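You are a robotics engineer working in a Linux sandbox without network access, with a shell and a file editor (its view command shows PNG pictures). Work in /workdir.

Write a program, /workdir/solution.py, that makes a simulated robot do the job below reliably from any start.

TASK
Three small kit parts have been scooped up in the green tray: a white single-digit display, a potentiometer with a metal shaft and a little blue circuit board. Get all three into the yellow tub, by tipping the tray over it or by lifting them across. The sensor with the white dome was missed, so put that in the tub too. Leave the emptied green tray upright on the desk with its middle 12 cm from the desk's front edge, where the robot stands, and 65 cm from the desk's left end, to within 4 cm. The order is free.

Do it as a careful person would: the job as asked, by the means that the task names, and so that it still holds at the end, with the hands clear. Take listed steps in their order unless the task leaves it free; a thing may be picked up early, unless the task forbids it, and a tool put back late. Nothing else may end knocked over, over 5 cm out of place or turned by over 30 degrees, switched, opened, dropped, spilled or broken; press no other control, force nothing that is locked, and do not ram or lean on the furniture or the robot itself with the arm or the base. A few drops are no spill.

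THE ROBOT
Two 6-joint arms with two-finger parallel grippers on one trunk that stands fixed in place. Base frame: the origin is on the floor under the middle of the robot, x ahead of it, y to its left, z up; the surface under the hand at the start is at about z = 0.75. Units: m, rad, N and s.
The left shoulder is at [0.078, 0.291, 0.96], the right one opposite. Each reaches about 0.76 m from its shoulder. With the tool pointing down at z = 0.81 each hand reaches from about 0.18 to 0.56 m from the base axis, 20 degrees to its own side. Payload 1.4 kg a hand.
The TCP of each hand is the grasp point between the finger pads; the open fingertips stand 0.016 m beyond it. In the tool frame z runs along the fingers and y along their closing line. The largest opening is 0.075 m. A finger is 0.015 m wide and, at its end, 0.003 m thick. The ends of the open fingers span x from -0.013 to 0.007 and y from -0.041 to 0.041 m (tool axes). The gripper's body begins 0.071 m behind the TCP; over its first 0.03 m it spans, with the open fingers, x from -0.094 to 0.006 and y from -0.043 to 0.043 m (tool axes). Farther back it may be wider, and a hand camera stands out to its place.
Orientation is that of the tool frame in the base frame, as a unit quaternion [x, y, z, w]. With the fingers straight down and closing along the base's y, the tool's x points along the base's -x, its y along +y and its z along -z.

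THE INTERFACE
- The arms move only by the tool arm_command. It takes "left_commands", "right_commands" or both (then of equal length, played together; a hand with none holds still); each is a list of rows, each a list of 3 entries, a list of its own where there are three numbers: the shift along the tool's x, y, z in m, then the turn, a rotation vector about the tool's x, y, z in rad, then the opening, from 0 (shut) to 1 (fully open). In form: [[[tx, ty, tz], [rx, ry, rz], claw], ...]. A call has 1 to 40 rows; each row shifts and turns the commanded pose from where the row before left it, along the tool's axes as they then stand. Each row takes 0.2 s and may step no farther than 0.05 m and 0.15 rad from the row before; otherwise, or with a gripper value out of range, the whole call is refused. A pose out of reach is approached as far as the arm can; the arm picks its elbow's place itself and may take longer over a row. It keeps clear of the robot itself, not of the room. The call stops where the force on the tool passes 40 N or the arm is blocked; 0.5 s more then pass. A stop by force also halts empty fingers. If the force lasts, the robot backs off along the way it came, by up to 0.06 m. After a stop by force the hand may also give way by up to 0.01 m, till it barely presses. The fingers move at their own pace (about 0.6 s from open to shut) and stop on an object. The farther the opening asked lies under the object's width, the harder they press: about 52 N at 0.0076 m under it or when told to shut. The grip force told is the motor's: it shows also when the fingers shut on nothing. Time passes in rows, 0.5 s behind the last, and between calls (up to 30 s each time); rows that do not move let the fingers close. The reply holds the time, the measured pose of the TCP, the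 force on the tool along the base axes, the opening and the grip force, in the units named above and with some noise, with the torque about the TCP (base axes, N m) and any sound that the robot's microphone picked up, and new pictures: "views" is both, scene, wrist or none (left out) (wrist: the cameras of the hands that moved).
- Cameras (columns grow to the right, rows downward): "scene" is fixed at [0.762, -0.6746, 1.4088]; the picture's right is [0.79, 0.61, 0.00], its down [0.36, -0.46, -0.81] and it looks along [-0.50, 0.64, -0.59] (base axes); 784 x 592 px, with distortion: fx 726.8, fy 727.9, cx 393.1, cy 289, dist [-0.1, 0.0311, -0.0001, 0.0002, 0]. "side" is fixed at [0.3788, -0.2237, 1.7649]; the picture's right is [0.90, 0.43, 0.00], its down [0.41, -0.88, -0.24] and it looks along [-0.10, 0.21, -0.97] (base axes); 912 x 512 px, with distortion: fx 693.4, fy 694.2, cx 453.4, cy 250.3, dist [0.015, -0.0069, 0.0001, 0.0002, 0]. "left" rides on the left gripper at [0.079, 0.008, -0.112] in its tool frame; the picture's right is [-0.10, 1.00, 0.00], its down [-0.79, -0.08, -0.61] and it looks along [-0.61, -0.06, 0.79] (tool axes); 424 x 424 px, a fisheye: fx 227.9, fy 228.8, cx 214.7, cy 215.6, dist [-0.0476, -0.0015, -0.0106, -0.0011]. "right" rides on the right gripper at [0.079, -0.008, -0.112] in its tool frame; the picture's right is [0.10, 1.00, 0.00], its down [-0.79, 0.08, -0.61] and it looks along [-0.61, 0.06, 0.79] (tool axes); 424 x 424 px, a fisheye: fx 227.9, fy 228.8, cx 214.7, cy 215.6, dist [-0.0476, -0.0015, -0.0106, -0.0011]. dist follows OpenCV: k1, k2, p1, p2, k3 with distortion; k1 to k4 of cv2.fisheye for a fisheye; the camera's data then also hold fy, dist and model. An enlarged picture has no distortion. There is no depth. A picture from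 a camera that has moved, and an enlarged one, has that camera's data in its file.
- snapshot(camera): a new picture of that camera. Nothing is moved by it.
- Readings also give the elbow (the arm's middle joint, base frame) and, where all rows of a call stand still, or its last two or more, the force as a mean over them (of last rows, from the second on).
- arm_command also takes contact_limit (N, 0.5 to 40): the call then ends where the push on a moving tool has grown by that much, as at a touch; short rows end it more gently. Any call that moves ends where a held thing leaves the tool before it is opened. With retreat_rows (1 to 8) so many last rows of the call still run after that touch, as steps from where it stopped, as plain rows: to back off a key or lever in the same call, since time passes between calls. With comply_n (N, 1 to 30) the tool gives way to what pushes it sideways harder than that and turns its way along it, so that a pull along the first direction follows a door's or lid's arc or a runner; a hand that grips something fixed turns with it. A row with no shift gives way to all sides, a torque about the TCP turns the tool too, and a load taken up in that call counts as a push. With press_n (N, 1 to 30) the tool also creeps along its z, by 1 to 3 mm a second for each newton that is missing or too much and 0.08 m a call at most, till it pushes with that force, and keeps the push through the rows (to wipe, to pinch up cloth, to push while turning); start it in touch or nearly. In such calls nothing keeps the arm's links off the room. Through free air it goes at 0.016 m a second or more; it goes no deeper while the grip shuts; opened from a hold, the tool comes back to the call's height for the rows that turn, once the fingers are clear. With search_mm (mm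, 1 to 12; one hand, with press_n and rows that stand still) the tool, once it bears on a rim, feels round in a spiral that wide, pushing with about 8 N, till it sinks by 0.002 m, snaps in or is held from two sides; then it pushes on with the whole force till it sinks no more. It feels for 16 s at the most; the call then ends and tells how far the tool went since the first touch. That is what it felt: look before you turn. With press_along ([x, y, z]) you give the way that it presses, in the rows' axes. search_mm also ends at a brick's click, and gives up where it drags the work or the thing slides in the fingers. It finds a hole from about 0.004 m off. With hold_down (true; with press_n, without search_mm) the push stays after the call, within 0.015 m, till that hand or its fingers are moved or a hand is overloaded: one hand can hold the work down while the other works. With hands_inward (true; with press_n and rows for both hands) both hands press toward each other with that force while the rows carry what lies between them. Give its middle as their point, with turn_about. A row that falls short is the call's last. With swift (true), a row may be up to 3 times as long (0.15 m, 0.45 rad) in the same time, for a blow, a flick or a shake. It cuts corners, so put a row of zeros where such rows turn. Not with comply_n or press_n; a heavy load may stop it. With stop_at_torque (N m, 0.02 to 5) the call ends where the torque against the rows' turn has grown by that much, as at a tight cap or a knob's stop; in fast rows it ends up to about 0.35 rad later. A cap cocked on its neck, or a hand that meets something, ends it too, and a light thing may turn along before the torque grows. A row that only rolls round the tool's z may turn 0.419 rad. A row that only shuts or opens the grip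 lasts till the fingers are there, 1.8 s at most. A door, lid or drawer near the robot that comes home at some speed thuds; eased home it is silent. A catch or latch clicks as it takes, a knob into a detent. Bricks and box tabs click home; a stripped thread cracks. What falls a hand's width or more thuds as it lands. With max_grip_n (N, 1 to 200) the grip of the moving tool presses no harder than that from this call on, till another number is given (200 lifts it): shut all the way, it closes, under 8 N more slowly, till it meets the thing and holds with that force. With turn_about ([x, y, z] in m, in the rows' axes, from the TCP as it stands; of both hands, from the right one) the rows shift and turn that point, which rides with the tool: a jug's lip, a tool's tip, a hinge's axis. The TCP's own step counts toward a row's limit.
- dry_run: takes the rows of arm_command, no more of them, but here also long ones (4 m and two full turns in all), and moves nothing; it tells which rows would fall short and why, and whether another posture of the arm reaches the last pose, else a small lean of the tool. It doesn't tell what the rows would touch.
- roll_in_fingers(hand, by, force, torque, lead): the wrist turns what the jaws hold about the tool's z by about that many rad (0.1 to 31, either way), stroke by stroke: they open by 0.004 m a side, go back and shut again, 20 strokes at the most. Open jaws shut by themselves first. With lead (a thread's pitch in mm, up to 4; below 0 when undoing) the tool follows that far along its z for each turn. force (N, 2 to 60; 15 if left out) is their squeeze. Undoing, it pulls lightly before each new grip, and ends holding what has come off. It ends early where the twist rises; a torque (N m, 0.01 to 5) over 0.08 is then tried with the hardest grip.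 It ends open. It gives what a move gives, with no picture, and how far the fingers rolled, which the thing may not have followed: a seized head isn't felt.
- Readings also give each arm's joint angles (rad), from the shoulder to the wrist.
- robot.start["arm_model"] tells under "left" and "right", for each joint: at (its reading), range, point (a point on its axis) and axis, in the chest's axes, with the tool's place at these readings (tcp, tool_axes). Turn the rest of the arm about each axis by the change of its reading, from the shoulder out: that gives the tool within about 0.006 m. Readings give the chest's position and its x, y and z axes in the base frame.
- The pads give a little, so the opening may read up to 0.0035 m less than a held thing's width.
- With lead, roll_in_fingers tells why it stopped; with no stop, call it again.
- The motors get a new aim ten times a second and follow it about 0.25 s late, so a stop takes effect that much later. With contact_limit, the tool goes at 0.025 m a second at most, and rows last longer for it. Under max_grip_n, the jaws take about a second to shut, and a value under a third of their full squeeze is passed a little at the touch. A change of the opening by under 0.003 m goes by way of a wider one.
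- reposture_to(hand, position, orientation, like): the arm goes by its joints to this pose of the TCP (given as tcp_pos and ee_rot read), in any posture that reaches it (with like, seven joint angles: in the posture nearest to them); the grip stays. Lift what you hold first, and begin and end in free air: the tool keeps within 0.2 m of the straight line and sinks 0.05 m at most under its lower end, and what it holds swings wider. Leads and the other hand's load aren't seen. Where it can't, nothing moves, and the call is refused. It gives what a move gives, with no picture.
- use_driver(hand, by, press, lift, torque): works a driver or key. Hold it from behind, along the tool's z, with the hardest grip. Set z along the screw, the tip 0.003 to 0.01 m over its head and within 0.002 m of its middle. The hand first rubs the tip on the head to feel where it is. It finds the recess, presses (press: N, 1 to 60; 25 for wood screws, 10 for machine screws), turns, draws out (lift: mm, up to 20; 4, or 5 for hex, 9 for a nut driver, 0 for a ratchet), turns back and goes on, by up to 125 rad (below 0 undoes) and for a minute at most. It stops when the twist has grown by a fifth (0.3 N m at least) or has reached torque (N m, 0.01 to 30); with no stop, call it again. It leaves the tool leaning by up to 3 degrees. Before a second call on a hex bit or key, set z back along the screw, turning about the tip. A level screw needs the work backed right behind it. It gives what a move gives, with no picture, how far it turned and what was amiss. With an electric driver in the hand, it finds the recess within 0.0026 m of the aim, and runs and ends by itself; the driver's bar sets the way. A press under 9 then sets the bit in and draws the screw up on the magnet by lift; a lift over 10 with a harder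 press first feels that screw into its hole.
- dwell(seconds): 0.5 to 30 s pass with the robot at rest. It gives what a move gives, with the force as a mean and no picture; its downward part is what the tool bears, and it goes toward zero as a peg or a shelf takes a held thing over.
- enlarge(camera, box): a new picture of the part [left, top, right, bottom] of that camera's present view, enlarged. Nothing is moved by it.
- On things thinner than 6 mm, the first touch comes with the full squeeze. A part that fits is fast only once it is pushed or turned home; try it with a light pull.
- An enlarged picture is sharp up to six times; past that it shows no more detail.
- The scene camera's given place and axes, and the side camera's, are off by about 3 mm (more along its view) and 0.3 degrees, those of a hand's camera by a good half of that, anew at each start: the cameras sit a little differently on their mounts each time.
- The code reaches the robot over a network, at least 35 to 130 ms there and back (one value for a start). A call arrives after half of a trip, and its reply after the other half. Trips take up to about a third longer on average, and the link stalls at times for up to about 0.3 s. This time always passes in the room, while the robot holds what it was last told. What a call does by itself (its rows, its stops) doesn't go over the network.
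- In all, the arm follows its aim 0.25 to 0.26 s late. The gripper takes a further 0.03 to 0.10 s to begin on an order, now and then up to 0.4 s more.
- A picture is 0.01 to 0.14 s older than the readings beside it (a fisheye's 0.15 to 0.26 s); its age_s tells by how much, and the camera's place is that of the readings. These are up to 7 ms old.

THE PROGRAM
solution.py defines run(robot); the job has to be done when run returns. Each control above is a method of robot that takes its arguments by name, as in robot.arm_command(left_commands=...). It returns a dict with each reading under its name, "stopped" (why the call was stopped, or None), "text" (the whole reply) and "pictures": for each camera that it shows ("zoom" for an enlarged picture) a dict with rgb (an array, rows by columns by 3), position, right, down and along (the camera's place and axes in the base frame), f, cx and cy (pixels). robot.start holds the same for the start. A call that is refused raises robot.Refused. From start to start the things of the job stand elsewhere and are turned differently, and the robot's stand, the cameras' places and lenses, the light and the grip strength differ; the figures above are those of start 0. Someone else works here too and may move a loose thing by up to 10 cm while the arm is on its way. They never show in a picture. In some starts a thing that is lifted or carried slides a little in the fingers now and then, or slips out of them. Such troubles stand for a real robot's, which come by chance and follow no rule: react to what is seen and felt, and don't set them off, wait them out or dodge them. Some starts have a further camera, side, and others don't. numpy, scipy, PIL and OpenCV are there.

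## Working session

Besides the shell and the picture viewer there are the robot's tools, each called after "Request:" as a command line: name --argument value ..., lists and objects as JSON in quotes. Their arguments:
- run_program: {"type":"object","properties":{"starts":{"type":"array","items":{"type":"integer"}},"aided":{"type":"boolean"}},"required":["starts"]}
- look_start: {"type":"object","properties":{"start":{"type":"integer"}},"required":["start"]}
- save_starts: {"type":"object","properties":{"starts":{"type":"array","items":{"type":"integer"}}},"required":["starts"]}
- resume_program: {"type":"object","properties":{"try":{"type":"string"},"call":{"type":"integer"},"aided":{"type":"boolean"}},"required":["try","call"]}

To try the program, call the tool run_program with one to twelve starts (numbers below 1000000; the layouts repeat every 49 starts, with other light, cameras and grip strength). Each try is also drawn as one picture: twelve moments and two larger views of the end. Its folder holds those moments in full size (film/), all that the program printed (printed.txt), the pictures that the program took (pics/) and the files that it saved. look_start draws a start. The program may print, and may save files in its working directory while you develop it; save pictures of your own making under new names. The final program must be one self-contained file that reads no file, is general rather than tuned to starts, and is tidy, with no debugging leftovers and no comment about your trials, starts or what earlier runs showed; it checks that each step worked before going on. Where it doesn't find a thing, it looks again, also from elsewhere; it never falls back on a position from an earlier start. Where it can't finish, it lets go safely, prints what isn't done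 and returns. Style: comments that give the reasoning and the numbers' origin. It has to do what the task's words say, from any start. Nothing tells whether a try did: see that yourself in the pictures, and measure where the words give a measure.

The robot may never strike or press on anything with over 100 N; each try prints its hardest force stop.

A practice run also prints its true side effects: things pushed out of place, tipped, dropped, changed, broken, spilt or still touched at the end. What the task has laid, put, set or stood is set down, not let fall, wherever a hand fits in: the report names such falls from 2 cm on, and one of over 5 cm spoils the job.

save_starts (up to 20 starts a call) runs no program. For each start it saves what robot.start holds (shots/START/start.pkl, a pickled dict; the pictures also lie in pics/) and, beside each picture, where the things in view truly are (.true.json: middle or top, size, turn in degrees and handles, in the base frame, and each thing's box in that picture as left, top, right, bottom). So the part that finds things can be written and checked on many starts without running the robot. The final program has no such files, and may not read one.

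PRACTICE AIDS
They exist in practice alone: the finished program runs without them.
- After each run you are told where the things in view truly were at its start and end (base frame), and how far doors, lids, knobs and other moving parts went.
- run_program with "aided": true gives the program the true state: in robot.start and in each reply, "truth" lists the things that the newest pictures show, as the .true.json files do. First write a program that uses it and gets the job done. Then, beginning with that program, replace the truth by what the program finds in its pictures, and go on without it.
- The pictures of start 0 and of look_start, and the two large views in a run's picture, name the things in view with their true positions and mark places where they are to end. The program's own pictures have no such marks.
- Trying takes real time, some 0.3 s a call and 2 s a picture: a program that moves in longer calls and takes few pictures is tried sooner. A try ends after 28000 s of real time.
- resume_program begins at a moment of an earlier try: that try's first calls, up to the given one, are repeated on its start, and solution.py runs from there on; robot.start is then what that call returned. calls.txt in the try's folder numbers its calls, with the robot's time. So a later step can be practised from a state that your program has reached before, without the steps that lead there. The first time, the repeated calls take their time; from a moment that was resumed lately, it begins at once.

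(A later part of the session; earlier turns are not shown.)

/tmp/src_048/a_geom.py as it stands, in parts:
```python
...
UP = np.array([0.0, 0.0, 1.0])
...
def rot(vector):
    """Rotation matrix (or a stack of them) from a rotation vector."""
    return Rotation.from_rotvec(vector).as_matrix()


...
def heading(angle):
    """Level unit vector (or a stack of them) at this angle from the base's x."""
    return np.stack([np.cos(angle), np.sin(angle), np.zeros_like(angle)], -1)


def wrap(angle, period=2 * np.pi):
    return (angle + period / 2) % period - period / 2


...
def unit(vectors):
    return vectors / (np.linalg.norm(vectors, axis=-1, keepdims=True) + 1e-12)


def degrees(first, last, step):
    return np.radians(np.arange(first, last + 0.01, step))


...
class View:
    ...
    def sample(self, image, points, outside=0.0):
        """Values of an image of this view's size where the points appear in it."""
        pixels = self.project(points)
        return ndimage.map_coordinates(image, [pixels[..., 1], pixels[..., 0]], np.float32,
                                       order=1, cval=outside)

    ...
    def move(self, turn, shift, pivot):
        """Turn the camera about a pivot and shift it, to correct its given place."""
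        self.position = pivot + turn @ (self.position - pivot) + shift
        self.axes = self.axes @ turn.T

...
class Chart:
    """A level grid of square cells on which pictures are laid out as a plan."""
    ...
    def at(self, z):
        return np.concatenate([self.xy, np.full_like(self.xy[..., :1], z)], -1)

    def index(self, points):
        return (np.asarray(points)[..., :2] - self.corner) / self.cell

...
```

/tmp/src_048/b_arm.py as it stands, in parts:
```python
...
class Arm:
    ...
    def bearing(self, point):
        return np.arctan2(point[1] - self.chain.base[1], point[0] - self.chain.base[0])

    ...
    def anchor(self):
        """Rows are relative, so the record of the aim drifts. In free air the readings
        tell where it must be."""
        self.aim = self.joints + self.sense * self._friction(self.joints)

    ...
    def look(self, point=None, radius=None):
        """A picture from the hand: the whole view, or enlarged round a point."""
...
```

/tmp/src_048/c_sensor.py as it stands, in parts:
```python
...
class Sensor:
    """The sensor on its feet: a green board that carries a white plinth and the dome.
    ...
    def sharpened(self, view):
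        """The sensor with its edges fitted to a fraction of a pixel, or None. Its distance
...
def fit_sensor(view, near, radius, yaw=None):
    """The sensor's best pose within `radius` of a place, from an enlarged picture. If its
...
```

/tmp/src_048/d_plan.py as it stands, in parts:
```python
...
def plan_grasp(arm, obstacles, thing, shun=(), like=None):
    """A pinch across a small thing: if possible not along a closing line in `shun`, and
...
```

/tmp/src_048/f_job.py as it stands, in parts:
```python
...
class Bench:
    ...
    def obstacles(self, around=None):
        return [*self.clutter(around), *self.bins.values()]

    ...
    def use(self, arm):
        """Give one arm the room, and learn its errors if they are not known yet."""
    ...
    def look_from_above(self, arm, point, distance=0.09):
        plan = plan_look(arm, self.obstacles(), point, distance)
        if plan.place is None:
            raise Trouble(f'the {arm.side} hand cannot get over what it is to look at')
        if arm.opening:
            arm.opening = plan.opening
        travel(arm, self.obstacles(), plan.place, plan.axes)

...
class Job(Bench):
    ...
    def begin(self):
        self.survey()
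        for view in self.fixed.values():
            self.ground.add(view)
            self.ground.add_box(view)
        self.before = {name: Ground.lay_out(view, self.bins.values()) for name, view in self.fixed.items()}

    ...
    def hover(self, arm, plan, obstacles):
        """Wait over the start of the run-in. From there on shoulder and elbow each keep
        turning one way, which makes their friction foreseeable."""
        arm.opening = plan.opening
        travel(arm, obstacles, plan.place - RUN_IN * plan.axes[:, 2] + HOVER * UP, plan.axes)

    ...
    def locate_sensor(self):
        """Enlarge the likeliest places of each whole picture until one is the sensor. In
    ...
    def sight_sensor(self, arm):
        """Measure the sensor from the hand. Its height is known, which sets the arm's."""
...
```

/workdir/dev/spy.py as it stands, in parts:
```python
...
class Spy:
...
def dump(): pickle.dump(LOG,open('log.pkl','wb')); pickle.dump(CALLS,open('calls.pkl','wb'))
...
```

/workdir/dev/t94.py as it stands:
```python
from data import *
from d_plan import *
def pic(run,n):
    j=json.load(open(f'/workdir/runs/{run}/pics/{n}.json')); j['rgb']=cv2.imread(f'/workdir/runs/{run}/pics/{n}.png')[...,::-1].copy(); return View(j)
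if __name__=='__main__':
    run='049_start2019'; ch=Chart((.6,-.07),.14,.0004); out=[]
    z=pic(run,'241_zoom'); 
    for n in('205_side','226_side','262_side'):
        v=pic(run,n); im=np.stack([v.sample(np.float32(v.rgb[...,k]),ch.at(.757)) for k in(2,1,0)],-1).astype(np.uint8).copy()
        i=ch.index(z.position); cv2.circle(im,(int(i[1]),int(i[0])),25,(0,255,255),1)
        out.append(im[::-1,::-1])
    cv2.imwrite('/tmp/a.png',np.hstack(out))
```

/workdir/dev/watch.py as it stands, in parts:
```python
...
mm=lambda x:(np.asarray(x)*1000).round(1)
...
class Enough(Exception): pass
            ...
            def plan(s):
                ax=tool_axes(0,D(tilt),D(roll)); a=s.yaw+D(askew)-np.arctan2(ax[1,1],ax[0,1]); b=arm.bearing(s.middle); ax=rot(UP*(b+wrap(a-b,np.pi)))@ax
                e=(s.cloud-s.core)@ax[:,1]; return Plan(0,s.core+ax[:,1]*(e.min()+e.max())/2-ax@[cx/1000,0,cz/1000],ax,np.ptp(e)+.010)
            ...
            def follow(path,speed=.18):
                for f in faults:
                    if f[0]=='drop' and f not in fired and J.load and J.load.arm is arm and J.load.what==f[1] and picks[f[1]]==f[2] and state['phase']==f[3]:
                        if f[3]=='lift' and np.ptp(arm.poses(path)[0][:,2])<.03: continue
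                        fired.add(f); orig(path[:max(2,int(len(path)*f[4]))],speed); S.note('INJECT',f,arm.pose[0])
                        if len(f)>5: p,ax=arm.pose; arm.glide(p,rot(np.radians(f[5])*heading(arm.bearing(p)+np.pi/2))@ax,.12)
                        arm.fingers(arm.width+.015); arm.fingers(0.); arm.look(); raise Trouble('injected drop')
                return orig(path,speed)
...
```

View /tmp/a.png

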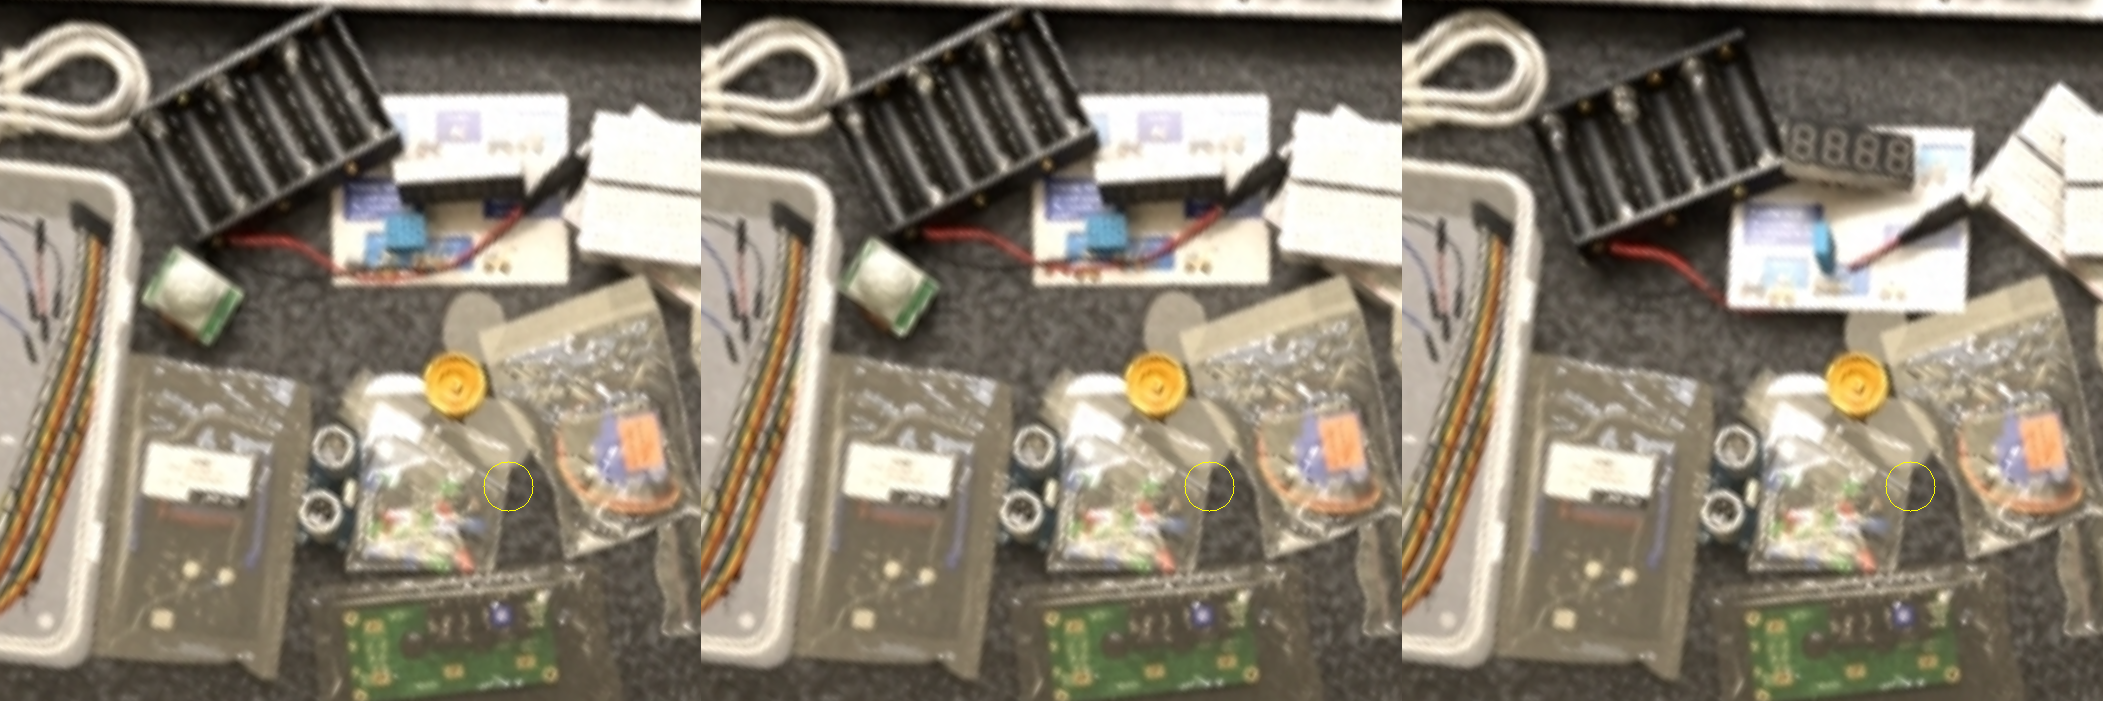

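```bash
cd /workdir && cat > dev/t95.py <<'E'
from t94 import *
run='049_start2019'
# all views re-centred on the sensor (own axes), then laid out at a given height
def local(v,near):
    s=fit_sensor(v,near,.02); h=s.sharpened(v) or s
    return h
near=np.array([.619,-.007,Sensor.STANDING]); out=[]
for n in('184_zoom','211_zoom','214_zoom'):
    v=pic(run,n); s=local(v,near); print(n,s.middle,np.degrees(s.yaw),s.likeness)
    yaw=np.radians(-34)+wrap(s.yaw-np.radians(-34),np.pi)
    v.move(rot(-yaw*UP),-s.middle+[0,0,Sensor.FEET],s.middle)
    pickle.dump((v.position,v.axes),open(f'/tmp/{n}.pkl','wb')); print(v.position)
    if n=='184_zoom':
        ch=Chart((0.012,-.008),.05,.0001)
        im=np.stack([v.sample(np.float32(v.rgb[...,k]),ch.at(.006)) for k in(2,1,0)],-1); im=(255*(im/255)**.6).astype(np.uint8).transpose(1,0,2)[::-1].copy()
        for x in np.arange(-.03,.061,.01):
            for y in np.arange(-.05,.041,.01):
                i=ch.index([x,y]); cv2.circle(im,(int(i[0]),1000-int(i[1])),2,(0,255,255),-1)
                if abs(y+.05)<1e-6: cv2.putText(im,'%d'%round(x*1000),(int(i[0]),1000-int(i[1])+20),0,.5,(0,255,255))
                if abs(x+.03)<1e-6: cv2.putText(im,'%d'%round(y*1000),(int(i[0])-40,1000-int(i[1])),0,.5,(0,255,255))
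        cv2.imwrite('/tmp/a.png',im)
E
cd dev && python t95.py
```

```text
184_zoom [ 0.6166 -0.0102  0.7687] 145.5099423850609 0.696783802802024
[-0.2301 -0.4311  0.9513]
211_zoom [ 0.6179 -0.0043  0.7656] 143.80860885352465 0.6027995996203774
[-0.0554 -0.1407  0.1487]
214_zoom [ 0.6181 -0.0112  0.7661] 144.71186881614886 0.5249744322887826
[ 0.0073 -0.156   0.0707]
```

View /tmp/a.png

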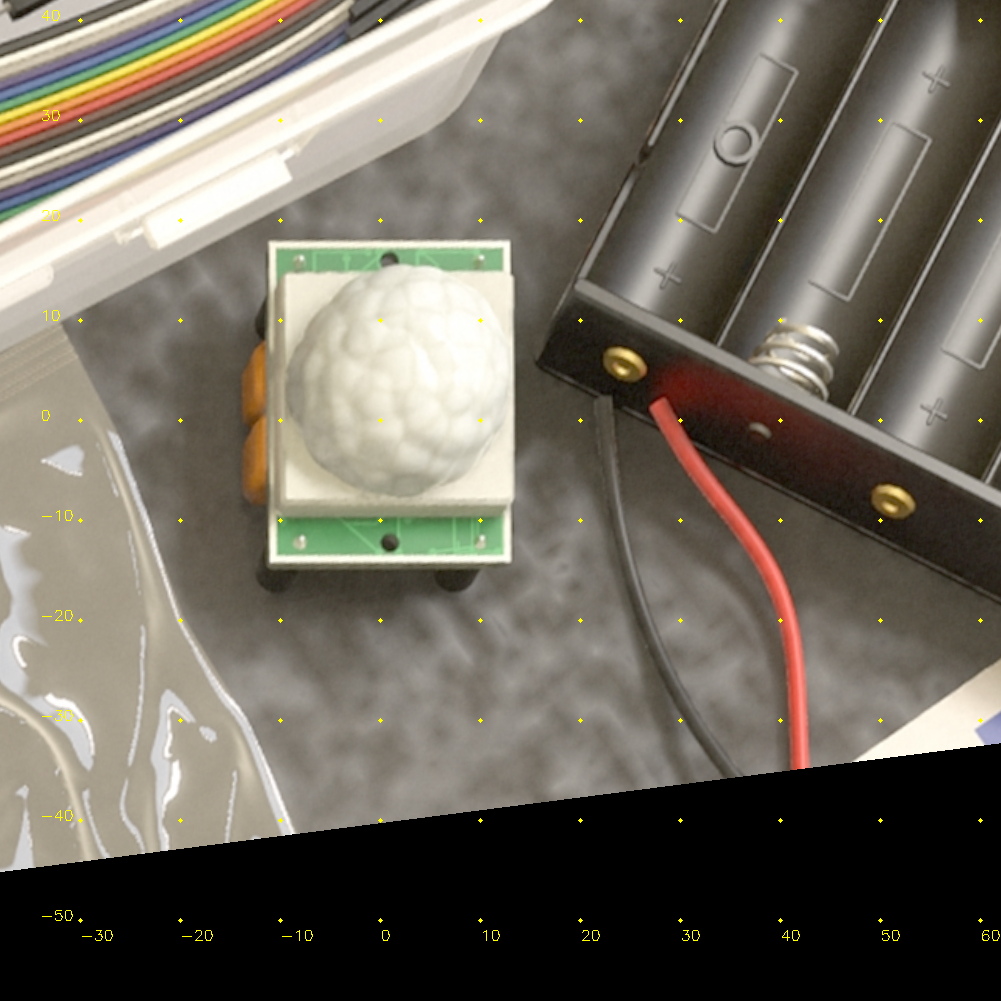

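```bash
cd /workdir && for f in runs/04[0-8]*/notes.txt runs/03[5-9]*/notes.txt; do grep -B3 "tracked" $f | grep -E "approach|tracked" | awk -v f=$(basename $(dirname $f)) '{print f, $0}' | cut -c1-190; done | tail -90; grep -c "met something" runs/0[34]*/notes.txt | grep -v ":0"
```

```text
043_start1003 107.2 #64 approach right 0.9  21.4 y  15 t 57 r -28 o 39.5 err [-0.5  0.6 -0.4] bend 0.36
043_start1003 108.3 #66   tracked ('0.43', array([1.2, 4. , 0. ]), np.float64(1.3))
043_start1006  61.4 #33 approach right 2.4  18.2 y  26 t 56 r -21 o 39.1 err [ 2.2 -1.  -0.4] bend 0.35
043_start1006  62.5 #35   tracked ('0.46', array([-0.2,  1.5, -0.4]), np.float64(0.3))
043_start1006 115.6 #69 approach right 2.1  18.9 y  25 t 56 r -23 o 35.8 err [-0.  -0.4 -2.1] bend 0.36
043_start1006 116.7 #71   tracked None
043_start1025  62.8 #34 approach right 2.3  14.6 y  26 t 54 r -14 o 37.8 err [ 1.2 -0.6 -1.8] bend 0.35
043_start1025  63.9 #36   tracked ('0.47', array([2.2, 5. , 0.2]), np.float64(0.9))
043_start987  60.7 #31 approach right 1.2   9.2 y  33 t 52 r -12 o 37.7 err [ 0.1 -0.6  1.1] bend 0.36
043_start987  61.9 #33   tracked ('0.49', array([ 0.6,  4. , -0.6]), np.float64(0.2))
043_start987 111.5 #65 approach right 1.0   9.0 y  36 t 53 r -15 o 37.7 err [-0.3  0.2 -0.9] bend 0.35
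043_start987 112.6 #67   tracked ('0.50', array([ 3.3,  4.1, -0.2]), np.float64(0.3))
043_start988  57.4 #30 approach right 0.7  27.9 y  15 t 59 r -30 o 36.8 err [ 0.3 -0.5  0.2] bend 0.36
043_start988  58.5 #32   tracked ('0.46', array([ 1.5,  3.4, -0. ]), np.float64(-0.2))
043_start988 107.2 #63 approach right 1.5  26.5 y  15 t 58 r -30 o 36.7 err [1.4 0.5 0. ] bend 0.35
043_start988 108.3 #65   tracked ('0.49', array([ 7.3, 12.4, -0.8]), np.float64(-0.4))
043_start991  61.8 #32 approach right 1.4  25.1 y  15 t 58 r -29 o 36.6 err [ 0.7 -1.  -0.7] bend 0.35
043_start991  62.8 #34   tracked ('0.51', array([-0.1,  4.3, -0. ]), np.float64(0.8))
043_start991 110.5 #65 approach right 1.5  26.3 y  13 t 58 r -27 o 36.5 err [-0.3 -1.   1. ] bend 0.38
043_start991 111.6 #67   tracked ('0.52', array([-1. ,  3.9, -0.3]), np.float64(-1.7))
044_start1005 308.2 #176 approach right 3.6  18.5 y  17 t 56 r -25 o 39.1 err [-2.1  2.7 -0.7] bend 0.36
044_start1005 309.4 #178   tracked ('0.37', array([ 0.4,  5.3, -0.4]), np.float64(0.9))
044_start205 302.2 #174 approach right 2.8   3.4 y  34 t 50 r  -1 o 38.0 err [-1.8  0.3 -2.2] bend 0.58
044_start205 303.3 #176   tracked ('0.40', array([-2. ,  3.4, -0.3]), np.float64(-0.8))
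044_start208 278.7 #158 approach right 3.8   2.6 y  11 t 42 r   0 o 38.1 err [-0.5 -0.1 -3.7] bend 1.24
044_start208 279.8 #160   tracked ('0.39', array([-0.4,  3.2, -1.9]), np.float64(-0.3))
044_start209 279.7 #153 approach right 1.0   5.0 y  29 t 51 r  -8 o 37.9 err [-0.7  0.8  0. ] bend 0.57
044_start209 280.7 #155   tracked ('0.40', array([-1.5,  3.9, -0.1]), np.float64(0.5))
044_start212 328.8 #169 approach right 1.3   3.2 y  41 t 41 r  -0 o 38.2 err [1.  0.8 0.1] bend 2.02
044_start212 329.9 #171   tracked ('0.50', array([ 0.1,  1.9, -0.6]), np.float64(-0.3))
044_start213 293.9 #167 approach right 1.3   3.3 y  32 t 49 r  -0 o 38.1 err [ 0.8  1.  -0.2] bend 0.90
044_start213 294.9 #169   tracked ('0.40', array([-1.2,  2.8, -0.3]), np.float64(-0.2))
044_start214 325.8 #170 approach right 0.4   3.4 y  42 t 50 r   0 o 38.0 err [ 0.2 -0.3  0.2] bend 1.93
044_start214 326.8 #172   tracked ('0.41', array([ 0.5,  2.2, -1. ]), np.float64(-0.7))
044_start216 295.2 #168 approach right 1.2   3.0 y  12 t 47 r   0 o 38.3 err [ 1.  -0.3  0.4] bend 1.27
044_start216 296.3 #170   tracked ('0.48', array([-1.3,  3.9, -0. ]), np.float64(0.2))
044_start222 280.4 #156 approach right 1.0  14.8 y  23 t 55 r -20 o 38.4 err [0.2 0.7 0.7] bend 0.35
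044_start222 281.5 #158   tracked ('0.43', array([-1.2,  4. , -0. ]), np.float64(0.8))
044_start227 295.1 #161 approach right 1.1   3.2 y   6 t 49 r   0 o 38.4 err [-0.5 -0.7  0.7] bend 1.28
044_start227 296.2 #163   tracked ('0.39', array([0. , 3. , 0.1]), np.float64(0.1))
045_start0 486.6 #268 approach right 0.8   2.9 y  37 t 42 r   0 o 38.1 err [0.4 0.1 0.7] bend 0.91
045_start0 487.6 #270   tracked ('0.39', array([-1.5,  3.6, -0.4]), np.float64(0.0))
045_start0 540.1 #296 approach right 1.3   6.1 y  38 t 42 r   0 o 38.0 err [ 1.3  0.1 -0.3] bend 0.95
045_start0 541.2 #298   tracked ('0.47', array([-1.8,  3.2,  0.2]), np.float64(-0.2))
045_start12 459.2 #250 approach right 3.6   2.7 y  11 t 44 r  -0 o 38.1 err [-1.   1.2 -3.2] bend 1.28
045_start12 460.3 #252   tracked ('0.38', array([-0.6,  3.1, -1.2]), np.float64(-0.5))
045_start12 564.3 #296 approach right 1.5   1.1 y  24 t 15 r   0 o 38.3 err [-0.8 -0.6 -1.1] bend 1.30
045_start12 565.4 #298   tracked ('0.31', array([-0.8,  2.2, -1.4]), np.float64(0.7))
045_start3 527.1 #290 approach right 0.7   3.5 y  38 t 49 r  -1 o 38.1 err [ 0.5  0.3 -0.4] bend 0.59
045_start3 528.2 #292   tracked ('0.42', array([-1.4,  3.3, -0.1]), np.float64(0.1))
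045_start3 632.4 #339 approach right 0.5   5.5 y  36 t 42 r  -0 o 42.9 err [-0.4  0.  -0.2] bend 1.29
045_start3 633.5 #341   tracked None
045_start6 429.7 #233 approach right 0.6   3.1 y  42 t 44 r   0 o 38.1 err [-0.2 -0.  -0.6] bend 1.84
045_start6 430.9 #235   tracked ('0.48', array([ 0.7,  2.3, -0.8]), np.float64(0.3))
045_start6 488.6 #265 approach right 0.8   5.4 y  55 t 34 r  -0 o 43.1 err [0.5 0.4 0.4] bend 1.59
045_start6 489.8 #267   tracked ('0.51', array([ 1. ,  2.2, -0.8]), np.float64(0.3))
046_start11  71.9 #40 approach right 0.9  24.5 y  14 t 58 r -30 o 36.7 err [ 0.6 -0.6  0.3] bend 0.35
046_start11  73.0 #42   tracked ('0.46', array([1.3, 3.3, 0.2]), np.float64(0.5))
046_start23  98.4 #53 approach right 0.9  24.3 y  17 t 58 r -27 o 36.3 err [ 0.2  0.9 -0.1] bend 0.35
046_start23  99.5 #55   tracked ('0.46', array([1. , 2.9, 0.1]), np.float64(0.4))
046_start25  98.6 #55 approach right 0.7  20.0 y  18 t 57 r -24 o 35.9 err [ 0.6 -0.3  0.2] bend 0.37
046_start25  99.7 #57   tracked ('0.40', array([ 0.5,  4.8, -0.4]), np.float64(0.7))
046_start25 157.0 #86 approach right 1.3  24.5 y  -9 t 55 r  27 o 42.2 err [-1.2  0.2  0.1] bend 0.38
046_start25 158.1 #88   tracked None
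046_start8  88.6 #44 approach right 0.8  27.5 y  16 t 58 r -29 o 36.7 err [-0.3 -0.5 -0.6] bend 0.37
046_start8  89.8 #46   tracked ('0.35', array([-0.9,  3.1, -0.9]), np.float64(-1.4))
047_start1006  81.4 #40 approach right 1.1  15.2 y  23 t 55 r -21 o 38.4 err [1.1 0.  0.1] bend 0.35
047_start1006  82.5 #42   tracked ('0.35', array([-0.6,  3.3,  0.1]), np.float64(-0.2))
047_start1006 124.5 #60 approach right 0.7   0.9 y  18 t 15 r   0 o 38.0 err [-0.6  0.1  0.1] bend 1.72
047_start1006 125.6 #62   tracked ('0.37', array([-0.3,  1.6, -1.1]), np.float64(0.1))
047_start11  74.5 #39 approach right 0.8  25.6 y  14 t 58 r -31 o 37.7 err [ 0.7  0.4 -0.1] bend 0.33
047_start11  75.6 #41   tracked ('0.46', array([ 2. ,  2.6, -0.2]), np.float64(0.3))
047_start11 114.3 #59 approach right 1.1   1.2 y  32 t 15 r  -0 o 38.1 err [0.5 0.9 0.2] bend 1.15
047_start11 115.4 #61   tracked ('0.30', array([-1.2,  3.1, -0.4]), np.float64(0.1))
047_start23  95.7 #48 approach right 1.0  24.4 y  17 t 58 r -26 o 38.0 err [ 1.  -0.3  0.1] bend 0.35
047_start23  96.7 #50   tracked ('0.33', array([0.7, 3.9, 0.1]), np.float64(0.5))
047_start23 135.1 #67 approach right 1.3   1.2 y  32 t 15 r  -0 o 38.2 err [ 1.2  0.  -0.3] bend 1.14
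047_start23 136.1 #69   tracked ('0.35', array([-0.9,  1.9, -1.2]), np.float64(0.8))
047_start25 101.1 #55 approach right 0.7  20.3 y  18 t 57 r -24 o 36.0 err [ 0.3 -0.  -0.6] bend 0.36
047_start25 102.2 #57   tracked ('0.43', array([ 1.9,  4.1, -0.7]), np.float64(0.0))
047_start25 143.1 #75 approach right 1.0   1.8 y  53 t 21 r  -0 o 38.0 err [0.3 0.1 1. ] bend 1.19
047_start25 144.2 #77   tracked None
048_start0  71.0 #39 approach right 1.1   2.9 y  37 t 42 r  -0 o 38.1 err [ 0.4 -0.8 -0.6] bend 0.92
048_start0  72.1 #41   tracked ('0.43', array([-0.7,  3.2, -0.5]), np.float64(0.2))
048_start12  78.5 #38 approach right 0.8   2.9 y  11 t 47 r   0 o 38.1 err [ 0.4  0.4 -0.5] bend 1.36
048_start12  79.6 #40   tracked ('0.44', array([-0. ,  2.9, -1.3]), np.float64(0.2))
048_start3 192.2 #104 approach right 1.5   4.4 y  39 t 49 r   1 o 38.3 err [-0.4  0.4 -1.4] bend 0.61
048_start3 193.2 #106   tracked ('0.44', array([-0.9,  3.7, -0.2]), np.float64(0.2))
048_start6  94.8 #51 approach right 0.8   3.3 y  43 t 44 r   0 o 38.3 err [ 0.6  0.4 -0.2] bend 1.85
048_start6  95.9 #53   tracked ('0.47', array([ 1.4,  2.7, -1.1]), np.float64(0.3))
runs/035_start1025/notes.txt:1
runs/035_start988/notes.txt:2
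runs/043_start1005/notes.txt:2
runs/048_start0/notes.txt:1
runs/048_start3/notes.txt:2
```

```bash
cd /workdir && cat > solution.py <<'E'
import sys; sys.path.insert(0,'/workdir/dev')
import watch
def run(robot): watch.run(robot,True,5)
E
```

```text
(no output)
```

Request:
run_program --starts '[2019,2052]' --aided true

```text
start 2019: the program ran to its end; ended at 404 s after 235 calls; force stops 0; side effects: none; picture: runs/050_start2019/film.png
truly, at the start (base frame, m): motion sensor middle [0.619, -0.007, 0.764], turned -34.0 degrees; spent cell tub top [0.294, 0.047, 0.752], turned -124.0 degrees; motor driver board middle [0.437, 0.2, 0.76], turned -90.0 degrees; single-digit display middle [0.375, 0.197, 0.759], turned -90.0 degrees; potentiometer middle [0.406, 0.205, 0.762], turned -90.0 degrees; parts tray middle [0.393, 0.21, 0.763], turned 0.0 degrees; desk middle [0.65, -0.1, 0.375], turned -90.0 degrees; potentiometer shaft middle [0.418, 0.2, 0.762], turned to 0.0 degrees (shut 0.0, open 300.0); remote right key middle [0.515, -0.27, 0.759], slid to -0.0 (shut 0.0, open 0.0); remote three key middle [0.511, -0.252, 0.759], slid to -0.0 (shut 0.0, open 0.0); remote up key middle [0.529, -0.278, 0.759], slid to -0.0 (shut 0.0, open 0.0); remote six key middle [0.509, -0.242, 0.759], slid to -0.0 (shut 0.0, open 0.0); remote ok key middle [0.526, -0.268, 0.759], slid to -0.0 (shut 0.0, open 0.0); fresh alkaline cell middle [0.557, -0.39, 0.761], turned -90.0 degrees; remote down key middle [0.524, -0.259, 0.759], slid to -0.0 (shut 0.0, open 0.0); remote nine key middle [0.506, -0.232, 0.759], slid to -0.0 (shut 0.0, open 0.0)
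truly, at the end (base frame, m): motion sensor middle [0.297, 0.07, 0.763], turned 116.0 degrees; spent cell tub top [0.294, 0.047, 0.752], turned -124.0 degrees; motor driver board middle [0.292, 0.034, 0.758], turned 148.0 degrees; single-digit display middle [0.274, 0.058, 0.758], turned -129.0 degrees; potentiometer middle [0.315, 0.055, 0.76], turned -128.0 degrees; parts tray middle [0.293, 0.192, 0.762], turned -2.0 degrees; desk middle [0.65, -0.1, 0.375], turned -90.0 degrees; fan rig switch middle [0.499, -0.57, 0.779], slid to 0.0 (shut 0.0, open 0.008); speed knob middle [0.495, -0.656, 0.782], turned to 0.0 degrees (shut 0.0, open 270.0); fan rig shaft middle [0.538, -0.624, 0.821], turned to 0.0 degrees (shut 0.0, open 360.0); fan rig middle [0.52, -0.61, 0.783], turned -90.0 degrees; fresh alkaline cell middle [0.557, -0.39, 0.761], turned -90.0 degrees; cell tester test button middle [0.478, -0.757, 0.773], slid to -0.0 (shut 0.0, open 0.002); fresh alkaline cell middle [0.574, -0.39, 0.761], turned -90.0 degrees; remote right key middle [0.515, -0.27, 0.759], slid to -0.0 (shut 0.0, open 0.0); remote up key middle [0.529, -0.278, 0.759], slid to -0.0 (shut 0.0, open 0.0)
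truly, parts that move: potentiometer shaft turns from 0 (shut) to 300 (open) degrees: 0 at the start, 0 to 0 on the way, 0 at the end; remote right key slides from 0 (shut) to 0 (open) mm: -0 at the start, -0 to -0 on the way, -0 at the end; remote three key slides from 0 (shut) to 0 (open) mm: -0 at the start, -0 to -0 on the way, -0 at the end; remote up key slides from 0 (shut) to 0 (open) mm: -0 at the start, -0 to -0 on the way, -0 at the end; remote six key slides from 0 (shut) to 0 (open) mm: -0 at the start, -0 to -0 on the way, -0 at the end; remote ok key slides from 0 (shut) to 0 (open) mm: -0 at the start, -0 to -0 on the way, -0 at the end; remote down key slides from 0 (shut) to 0 (open) mm: -0 at the start, -0 to -0 on the way, -0 at the end; remote nine key slides from 0 (shut) to 0 (open) mm: -0 at the start, -0 to -0 on the way, -0 at the end
Trouble in take_sensor: the fingers met something on their way in
Done

start 2052: the program ran to its end; ended at 338 s after 207 calls; force stops 0; side effects: none; picture: runs/050_start2052/film.png
truly, at the start (base frame, m): motion sensor middle [0.619, -0.107, 0.764], turned -34.0 degrees; spent cell tub top [0.275, -0.06, 0.752], turned -151.0 degrees; motor driver board middle [0.437, 0.1, 0.76], turned -90.0 degrees; single-digit display middle [0.375, 0.097, 0.759], turned -90.0 degrees; potentiometer middle [0.406, 0.105, 0.762], turned -90.0 degrees; parts tray middle [0.392, 0.11, 0.763], turned 0.0 degrees; desk middle [0.65, -0.2, 0.375], turned -90.0 degrees; spent cell tub middle [0.275, -0.06, 0.775], turned -151.0 degrees; remote three key middle [0.511, -0.352, 0.759], slid to -0.0 (shut 0.0, open 0.0); remote six key middle [0.509, -0.342, 0.759], slid to -0.0 (shut 0.0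, open 0.0); remote nine key middle [0.506, -0.332, 0.759], slid to -0.0 (shut 0.0, open 0.0); remote hash key middle [0.504, -0.323, 0.759], slid to -0.0 (shut 0.0, open 0.0); remote two key middle [0.521, -0.35, 0.759], slid to -0.0 (shut 0.0, open 0.0); remote five key middle [0.519, -0.34, 0.759], slid to -0.0 (shut 0.0, open 0.0); sleeved remote control middle [0.519, -0.344, 0.756], turned -168.0 degrees; remote eight key middle [0.517, -0.33, 0.759], slid to -0.0 (shut 0.0, open 0.0)
truly, at the end (base frame, m): motion sensor middle [0.292, -0.055, 0.766], turned -58.0 degrees; spent cell tub top [0.275, -0.06, 0.752], turned -151.0 degrees; motor driver board middle [0.278, -0.073, 0.758], turned -144.0 degrees; single-digit display middle [0.262, -0.04, 0.758], turned -146.0 degrees; potentiometer middle [0.257, -0.051, 0.76], turned -66.0 degrees; parts tray middle [0.289, 0.114, 0.762], turned -1.0 degrees; desk middle [0.65, -0.2, 0.375], turned -90.0 degrees; remote three key middle [0.511, -0.352, 0.759], slid to -0.0 (shut 0.0, open 0.0); remote six key middle [0.509, -0.342, 0.759], slid to -0.0 (shut 0.0, open 0.0); remote nine key middle [0.506, -0.332, 0.759], slid to -0.0 (shut 0.0, open 0.0); remote hash key middle [0.504, -0.323, 0.759], slid to -0.0 (shut 0.0, open 0.0); remote two key middle [0.521, -0.35, 0.759], slid to -0.0 (shut 0.0, open 0.0); pliers middle [0.492, 0.66, 0.758], turned -98.0 degrees; remote five key middle [0.519, -0.34, 0.759], slid to -0.0 (shut 0.0, open 0.0); sleeved remote control middle [0.519, -0.344, 0.756], turned -168.0 degrees; remote eight key middle [0.517, -0.33, 0.759], slid to -0.0 (shut 0.0, open 0.0)
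truly, parts that move: remote three key slides from 0 (shut) to 0 (open) mm: -0 at the start, -0 to -0 on the way, -0 at the end; remote six key slides from 0 (shut) to 0 (open) mm: -0 at the start, -0 to -0 on the way, -0 at the end; remote nine key slides from 0 (shut) to 0 (open) mm: -0 at the start, -0 to -0 on the way, -0 at the end; remote hash key slides from 0 (shut) to 0 (open) mm: -0 at the start, -0 to -0 on the way, -0 at the end; remote two key slides from 0 (shut) to 0 (open) mm: -0 at the start, -0 to -0 on the way, -0 at the end; remote five key slides from 0 (shut) to 0 (open) mm: -0 at the start, -0 to -0 on the way, -0 at the end; remote eight key slides from 0 (shut) to 0 (open) mm: -0 at the start, -0 to -0 on the way, -0 at the end; remote zero key slides from 0 (shut) to 0 (open) mm: -0 at the start, -0 to -0 on the way, -0 at the end
Done
```

```bash
cd /workdir && grep -E "goal|front|end " runs/050*/notes.txt | cut -c1-170; sed -n '/== take_sensor/,$p' runs/050_start2019/notes.txt | cut -c1-190 | head -60; grep -E "approach|tracked" runs/050_start2052/notes.txt | tail -4
```

```text
runs/050_start2019/notes.txt:  8.9 #7 == find_goal
runs/050_start2019/notes.txt: 36.2 #30   front -0.5 [0.1557 0.211  0.75  ] 0.21
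runs/050_start2019/notes.txt: 36.2 #30   front 0.0 [0.1737 0.2089 0.75  ] 0.38
runs/050_start2019/notes.txt: 47.8 #35   end 0.6270000000000004
runs/050_start2019/notes.txt: 49.2 #37   end 0.6310000000000004
runs/050_start2019/notes.txt: 55.7 #42   end 0.6330000000000005
runs/050_start2019/notes.txt: 57.1 #44   end 0.6340000000000005
runs/050_start2019/notes.txt: 60.2 #49 goal [0.2937 0.1994 0.75  ]
runs/050_start2019/notes.txt: 60.2 #49 goal err [13.7 -0.6  0. ]
runs/050_start2019/notes.txt: 77.9 #58 approach left 0.9   0.5 y   8 t  9 r  -0 o 20.0 err [0.3 0.5 0.7] bend 1.76
runs/050_start2019/notes.txt:123.2 #81 approach left 1.6   3.1 y   6 t  0 r -22 o 28.0 err [ 1.3 -0.4  0.7] bend 2.02
runs/050_start2019/notes.txt:140.4 #91 approach left 1.2   1.5 y  13 t  7 r   0 o 22.6 err [-0.3  1.  -0.6] bend 1.74
runs/050_start2019/notes.txt:168.5 #108 approach left 0.8   4.5 y-180 t  0 r 156 o 39.1 err [ 0.6 -0.2  0.5] bend 1.90
runs/050_start2019/notes.txt:186.9 #117 approach left 1.2   2.2 y  27 t 16 r  19 o 33.6 err [-0.2  1.  -0.7] bend 1.76
runs/050_start2019/notes.txt:215.4 #134 approach left 1.4   6.7 y   7 t  7 r -15 o 36.2 err [-0.  -0.4  1.3] bend 1.92
runs/050_start2019/notes.txt:240.0 #145 approach left 0.4   2.7 y -67 t 15 r   9 o 30.2 err [ 0.4  0.1 -0.1] bend 1.77
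runs/050_start2019/notes.txt:328.3 #193 approach right 7.0   3.5 y  29 t 50 r   0 o 38.0 err [3.8 0.7 5.8] bend 0.87
runs/050_start2019/notes.txt:365.8 #211 approach right 1.4   7.6 y  26 t 50 r   3 o 38.2 err [0.1 0.6 1.2] bend 0.86
runs/050_start2019/notes.txt:388.5 #225 approach right 0.7   1.4 y  -0 t 20 r  -0 o 33.2 err [-0.1  0.3  0.5] bend 1.51
runs/050_start2052/notes.txt:  7.1 #6 == find_goal
runs/050_start2052/notes.txt: 36.7 #28   front -60.5 [0.3063 0.2639 0.75  ] 0.12
runs/050_start2052/notes.txt: 36.7 #28   front 0.0 [0.1645 0.1081 0.75  ] 0.95
runs/050_start2052/notes.txt: 47.8 #33   end 0.6480000000000005
runs/050_start2052/notes.txt: 49.0 #35   end 0.6610000000000005
runs/050_start2052/notes.txt: 54.8 #40   end 0.6390000000000005
runs/050_start2052/notes.txt: 56.1 #42   end 0.6400000000000005
runs/050_start2052/notes.txt: 61.2 #48 goal [0.2845 0.1166 0.75  ]
runs/050_start2052/notes.txt: 61.2 #48 goal err [ 4.5 16.6  0. ]
runs/050_start2052/notes.txt: 81.2 #59 approach left 0.7   1.0 y  24 t  3 r   0 o 20.0 err [ 0.5 -0.4 -0.4] bend 1.59
runs/050_start2052/notes.txt:117.8 #76 approach left 1.4   3.2 y-173 t  0 r 142 o 29.0 err [-0.1 -0.3  1.3] bend 1.94
runs/050_start2052/notes.txt:136.4 #87 approach left 1.4   1.5 y  -4 t  5 r  -2 o 22.7 err [-0.7  0.9 -0.8] bend 1.37
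runs/050_start2052/notes.txt:161.1 #101 approach left 1.5   5.1 y  38 t  7 r   1 o 35.0 err [ 0.  -0.9  1.2] bend 1.84
runs/050_start2052/notes.txt:180.2 #112 approach left 3.0   0.7 y  -9 t 15 r -10 o 30.1 err [-1.2  0.3 -2.8] bend 1.49
runs/050_start2052/notes.txt:202.4 #125 approach left 1.4   3.9 y  -6 t  0 r  40 o 38.1 err [-0.3 -1.   0.9] bend 1.84
runs/050_start2052/notes.txt:220.8 #135 approach left 0.7   3.2 y -19 t 16 r -20 o 31.8 err [-0.2  0.3 -0.5] bend 1.56
runs/050_start2052/notes.txt:302.7 #184 approach right 1.1   3.0 y  38 t 43 r   0 o 38.1 err [ 0.9 -0.1  0.6] bend 0.87
runs/050_start2052/notes.txt:322.2 #196 approach right 0.9   1.5 y -19 t 17 r   0 o 33.2 err [-0.3  0.8 -0.2] bend 1.92
254.2 #153 == take_sensor
259.6 #158 survey [-1.  -0.8] 0.4 [-1.  -1.5] -0.3
259.6 #159   fit_sensor [ 0.62   -0.008   0.7621] 0.83
259.6 #163 survey [-1.  -0.7] 0.4 [-0.8 -1. ] -0.2
281.9 #164   fingers 0.075 0.075
283.0 #166   eye right True [0.1 0.2 1. ]
291.1 #169 inspect right green tray [-0.9 -0.9] 0.3 [ 0.3  0.3  0.1  0.1  1.6 -2.6] [-1.  1. -2.]
297.5 #174 inspect right yellow tub [ 0.1 -2.6] -0.4 [ 0.5  0.2  0.2 -0.   1.8 -2.4] [-2.  2. -2.]
305.0 #181 survey [-1.  -0.8] 0.4 [-1.  -1.5] -0.3
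313.7 #184   fit_sensor [ 0.6196 -0.0086  0.7621] 0.82
313.7 #184   sharp ('0.60', array([ 0.1, -0.2, -0.1]), np.float64(0.1))
313.7 #184 sight 0.6 [ 0.6193 -0.0082  0.7606] 145.0
319.6 #187   fit_sensor [ 0.6193 -0.0082  0.7606] 0.72
319.6 #187   sharp ('0.47', array([-0.6, -0.6,  0.8]), np.float64(-0.0))
319.6 #187 sight 0.47 [ 0.62   -0.0099  0.7609] 146.0
325.2 #190    MOVED motion sensor [ 0.619 -0.007  0.764] -> [ 0.622 -0.005  0.764] -38.0 0
328.3 #193 approach right 7.0   3.5 y  29 t 50 r   0 o 38.0 err [3.8 0.7 5.8] bend 0.87
328.3 #193 TROUBLE take_sensor the fingers met something on their way in
328.3 #193 == recover
330.2 #194   fingers 0.046 0.046
338.1 #200 survey [-1.  -0.8] 0.4 [-0.9 -1.2] -0.3
338.1 #200 == take_sensor
351.2 #203   fit_sensor [ 0.62   -0.0099  0.7609] 0.77
351.2 #203   sharp ('0.56', array([ 2.7,  1.6, -2.4]), np.float64(1.3))
351.2 #203 sight 0.56 [ 0.6219 -0.0064  0.7613] 142.0
357.4 #206   fit_sensor [ 0.6219 -0.0064  0.7613] 0.7
357.4 #206   sharp ('0.41', array([-1.2, -1.2,  1.1]), np.float64(-0.5))
357.4 #206 sight 0.41 [ 0.6224 -0.0089  0.7614] 141.0
365.8 #211 approach right 1.4   7.6 y  26 t 50 r   3 o 38.2 err [0.1 0.6 1.2] bend 0.86
366.9 #213   sharp ('0.49', array([ 1.5,  2.2, -0. ]), np.float64(0.0))
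366.9 #213   tracked ('0.49', array([-1.1,  4.1,  0.1]), np.float64(0.0))
373.3 #217   fingers 0.0 0.0242
374.8 #218    MOVED motion sensor [ 0.624 -0.007  0.764] -> [ 0.62  -0.012  0.787] -38.0 1
376.8 #219 == deliver
382.0 #220    MOVED motion sensor [ 0.618 -0.012  0.837] -> [0.308 0.059 0.853] -33.0 30
383.1 #222 glance yellow tub (array([-0.9,  0.9]), np.float64(0.1)) [-0.9 -1.2] -0.3
384.8 #223    MOVED motion sensor [0.308 0.059 0.853] -> [0.305 0.059 0.833] -33.0 30
387.5 #224    MOVED motion sensor [0.305 0.059 0.833] -> [0.302 0.06  0.783] -33.0 30
388.5 #225 approach right 0.7   1.4 y  -0 t 20 r  -0 o 33.2 err [-0.1  0.3  0.5] bend 1.51
390.4 #226    MOVED motion sensor [0.303 0.06  0.783] -> [0.298 0.069 0.764] 116.0 93
390.4 #226    MOVED single-digit display [0.279 0.057 0.758] -> [0.275 0.058 0.758] -128.0 0
390.4 #226   fingers 0.0332 0.0332
396.3 #230 inspect right yellow tub [-1.9 -0.5] 0.0 [ 0.4 -0.5  0.8 -0.4  1.6 -2.6] [-2.  2. -4.]
396.3 #230 count {'part': 3, 'sensor': 1} 1535
402.8 #235 survey [-1.  -0.7] 0.4 [-0.9 -1.1] -0.4
402.8 #235 END ('parts ', array([0.293, 0.192, 0.762])) ('spent ', array([0.294, 0.047, 0.752])) ('motion', array([0.297, 0.07 , 0.763])) ('single', array([0.274, 0.058, 0.758])) ('potent', 
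220.8 #135 approach left 0.7   3.2 y -19 t 16 r -20 o 31.8 err [-0.2  0.3 -0.5] bend 1.56
302.7 #184 approach right 1.1   3.0 y  38 t 43 r   0 o 38.1 err [ 0.9 -0.1  0.6] bend 0.87
303.8 #186   tracked ('0.43', array([-1.6,  3.1, -0.6]), np.float64(0.1))
322.2 #196 approach right 0.9   1.5 y -19 t 17 r   0 o 33.2 err [-0.3  0.8 -0.2] bend 1.92
```

```bash
cd /workdir && cat >> dev/watch.py <<'E'

def play_test(robot):
    S=Spy(robot,False); J=Job(S); J.begin(); arm=J.use(J.arms[1]); J.sensor=J.locate_sensor(); J.look_from_above(arm,J.sensor.middle)
    s=J.sight_sensor(arm); plan=plan_grasp(arm,J.obstacles(s),s); J.hover(arm,plan._replace(place=plan.place+.012*UP),J.obstacles(s)); print('sense',arm.sense); s=J.sight_sensor(arm)
    q0=arm.joints; b=arm.bearing(s.middle); F=np.array([heading(b),heading(b+np.pi/2),UP])
    def meas():
        v=arm.look(s.middle,.04); f=fit_sensor(v,s.middle,.01,s.yaw); f=f.sharpened(v) or f
        sight=unit(s.middle-v.position); lv=unit(np.cross(UP,sight)); d=f.middle-s.middle
        return 'left/up/far %s'%mm([d@lv,d@np.cross(sight,lv),d@sight])
    def go(j,a): q=q0.copy(); q[j]+=a; arm.follow(np.linspace(arm.joints,q,6),.06); arm.anchor()
    try:
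        for a in(-.03,-.02,-.017,-.014,-.011,-.008,-.004,0,.01,.007,.004,.001,-.002,-.006,-.01): go(0,a); print('sw',mm((arm.joints-q0)[0]),meas())
        go(0,0)
        for j in range(1,6):
            for a in(-.04,.04): go(j,a); go(j,0); print(j,a,mm(arm.joints-q0)[j],meas())
    except Exception: print(traceback.format_exc()[-300:])
E
cat > solution.py <<'E'
import sys; sys.path.insert(0,'/workdir/dev')
import watch
def run(robot): watch.play_test(robot)
E
```

```text
(no output)
```

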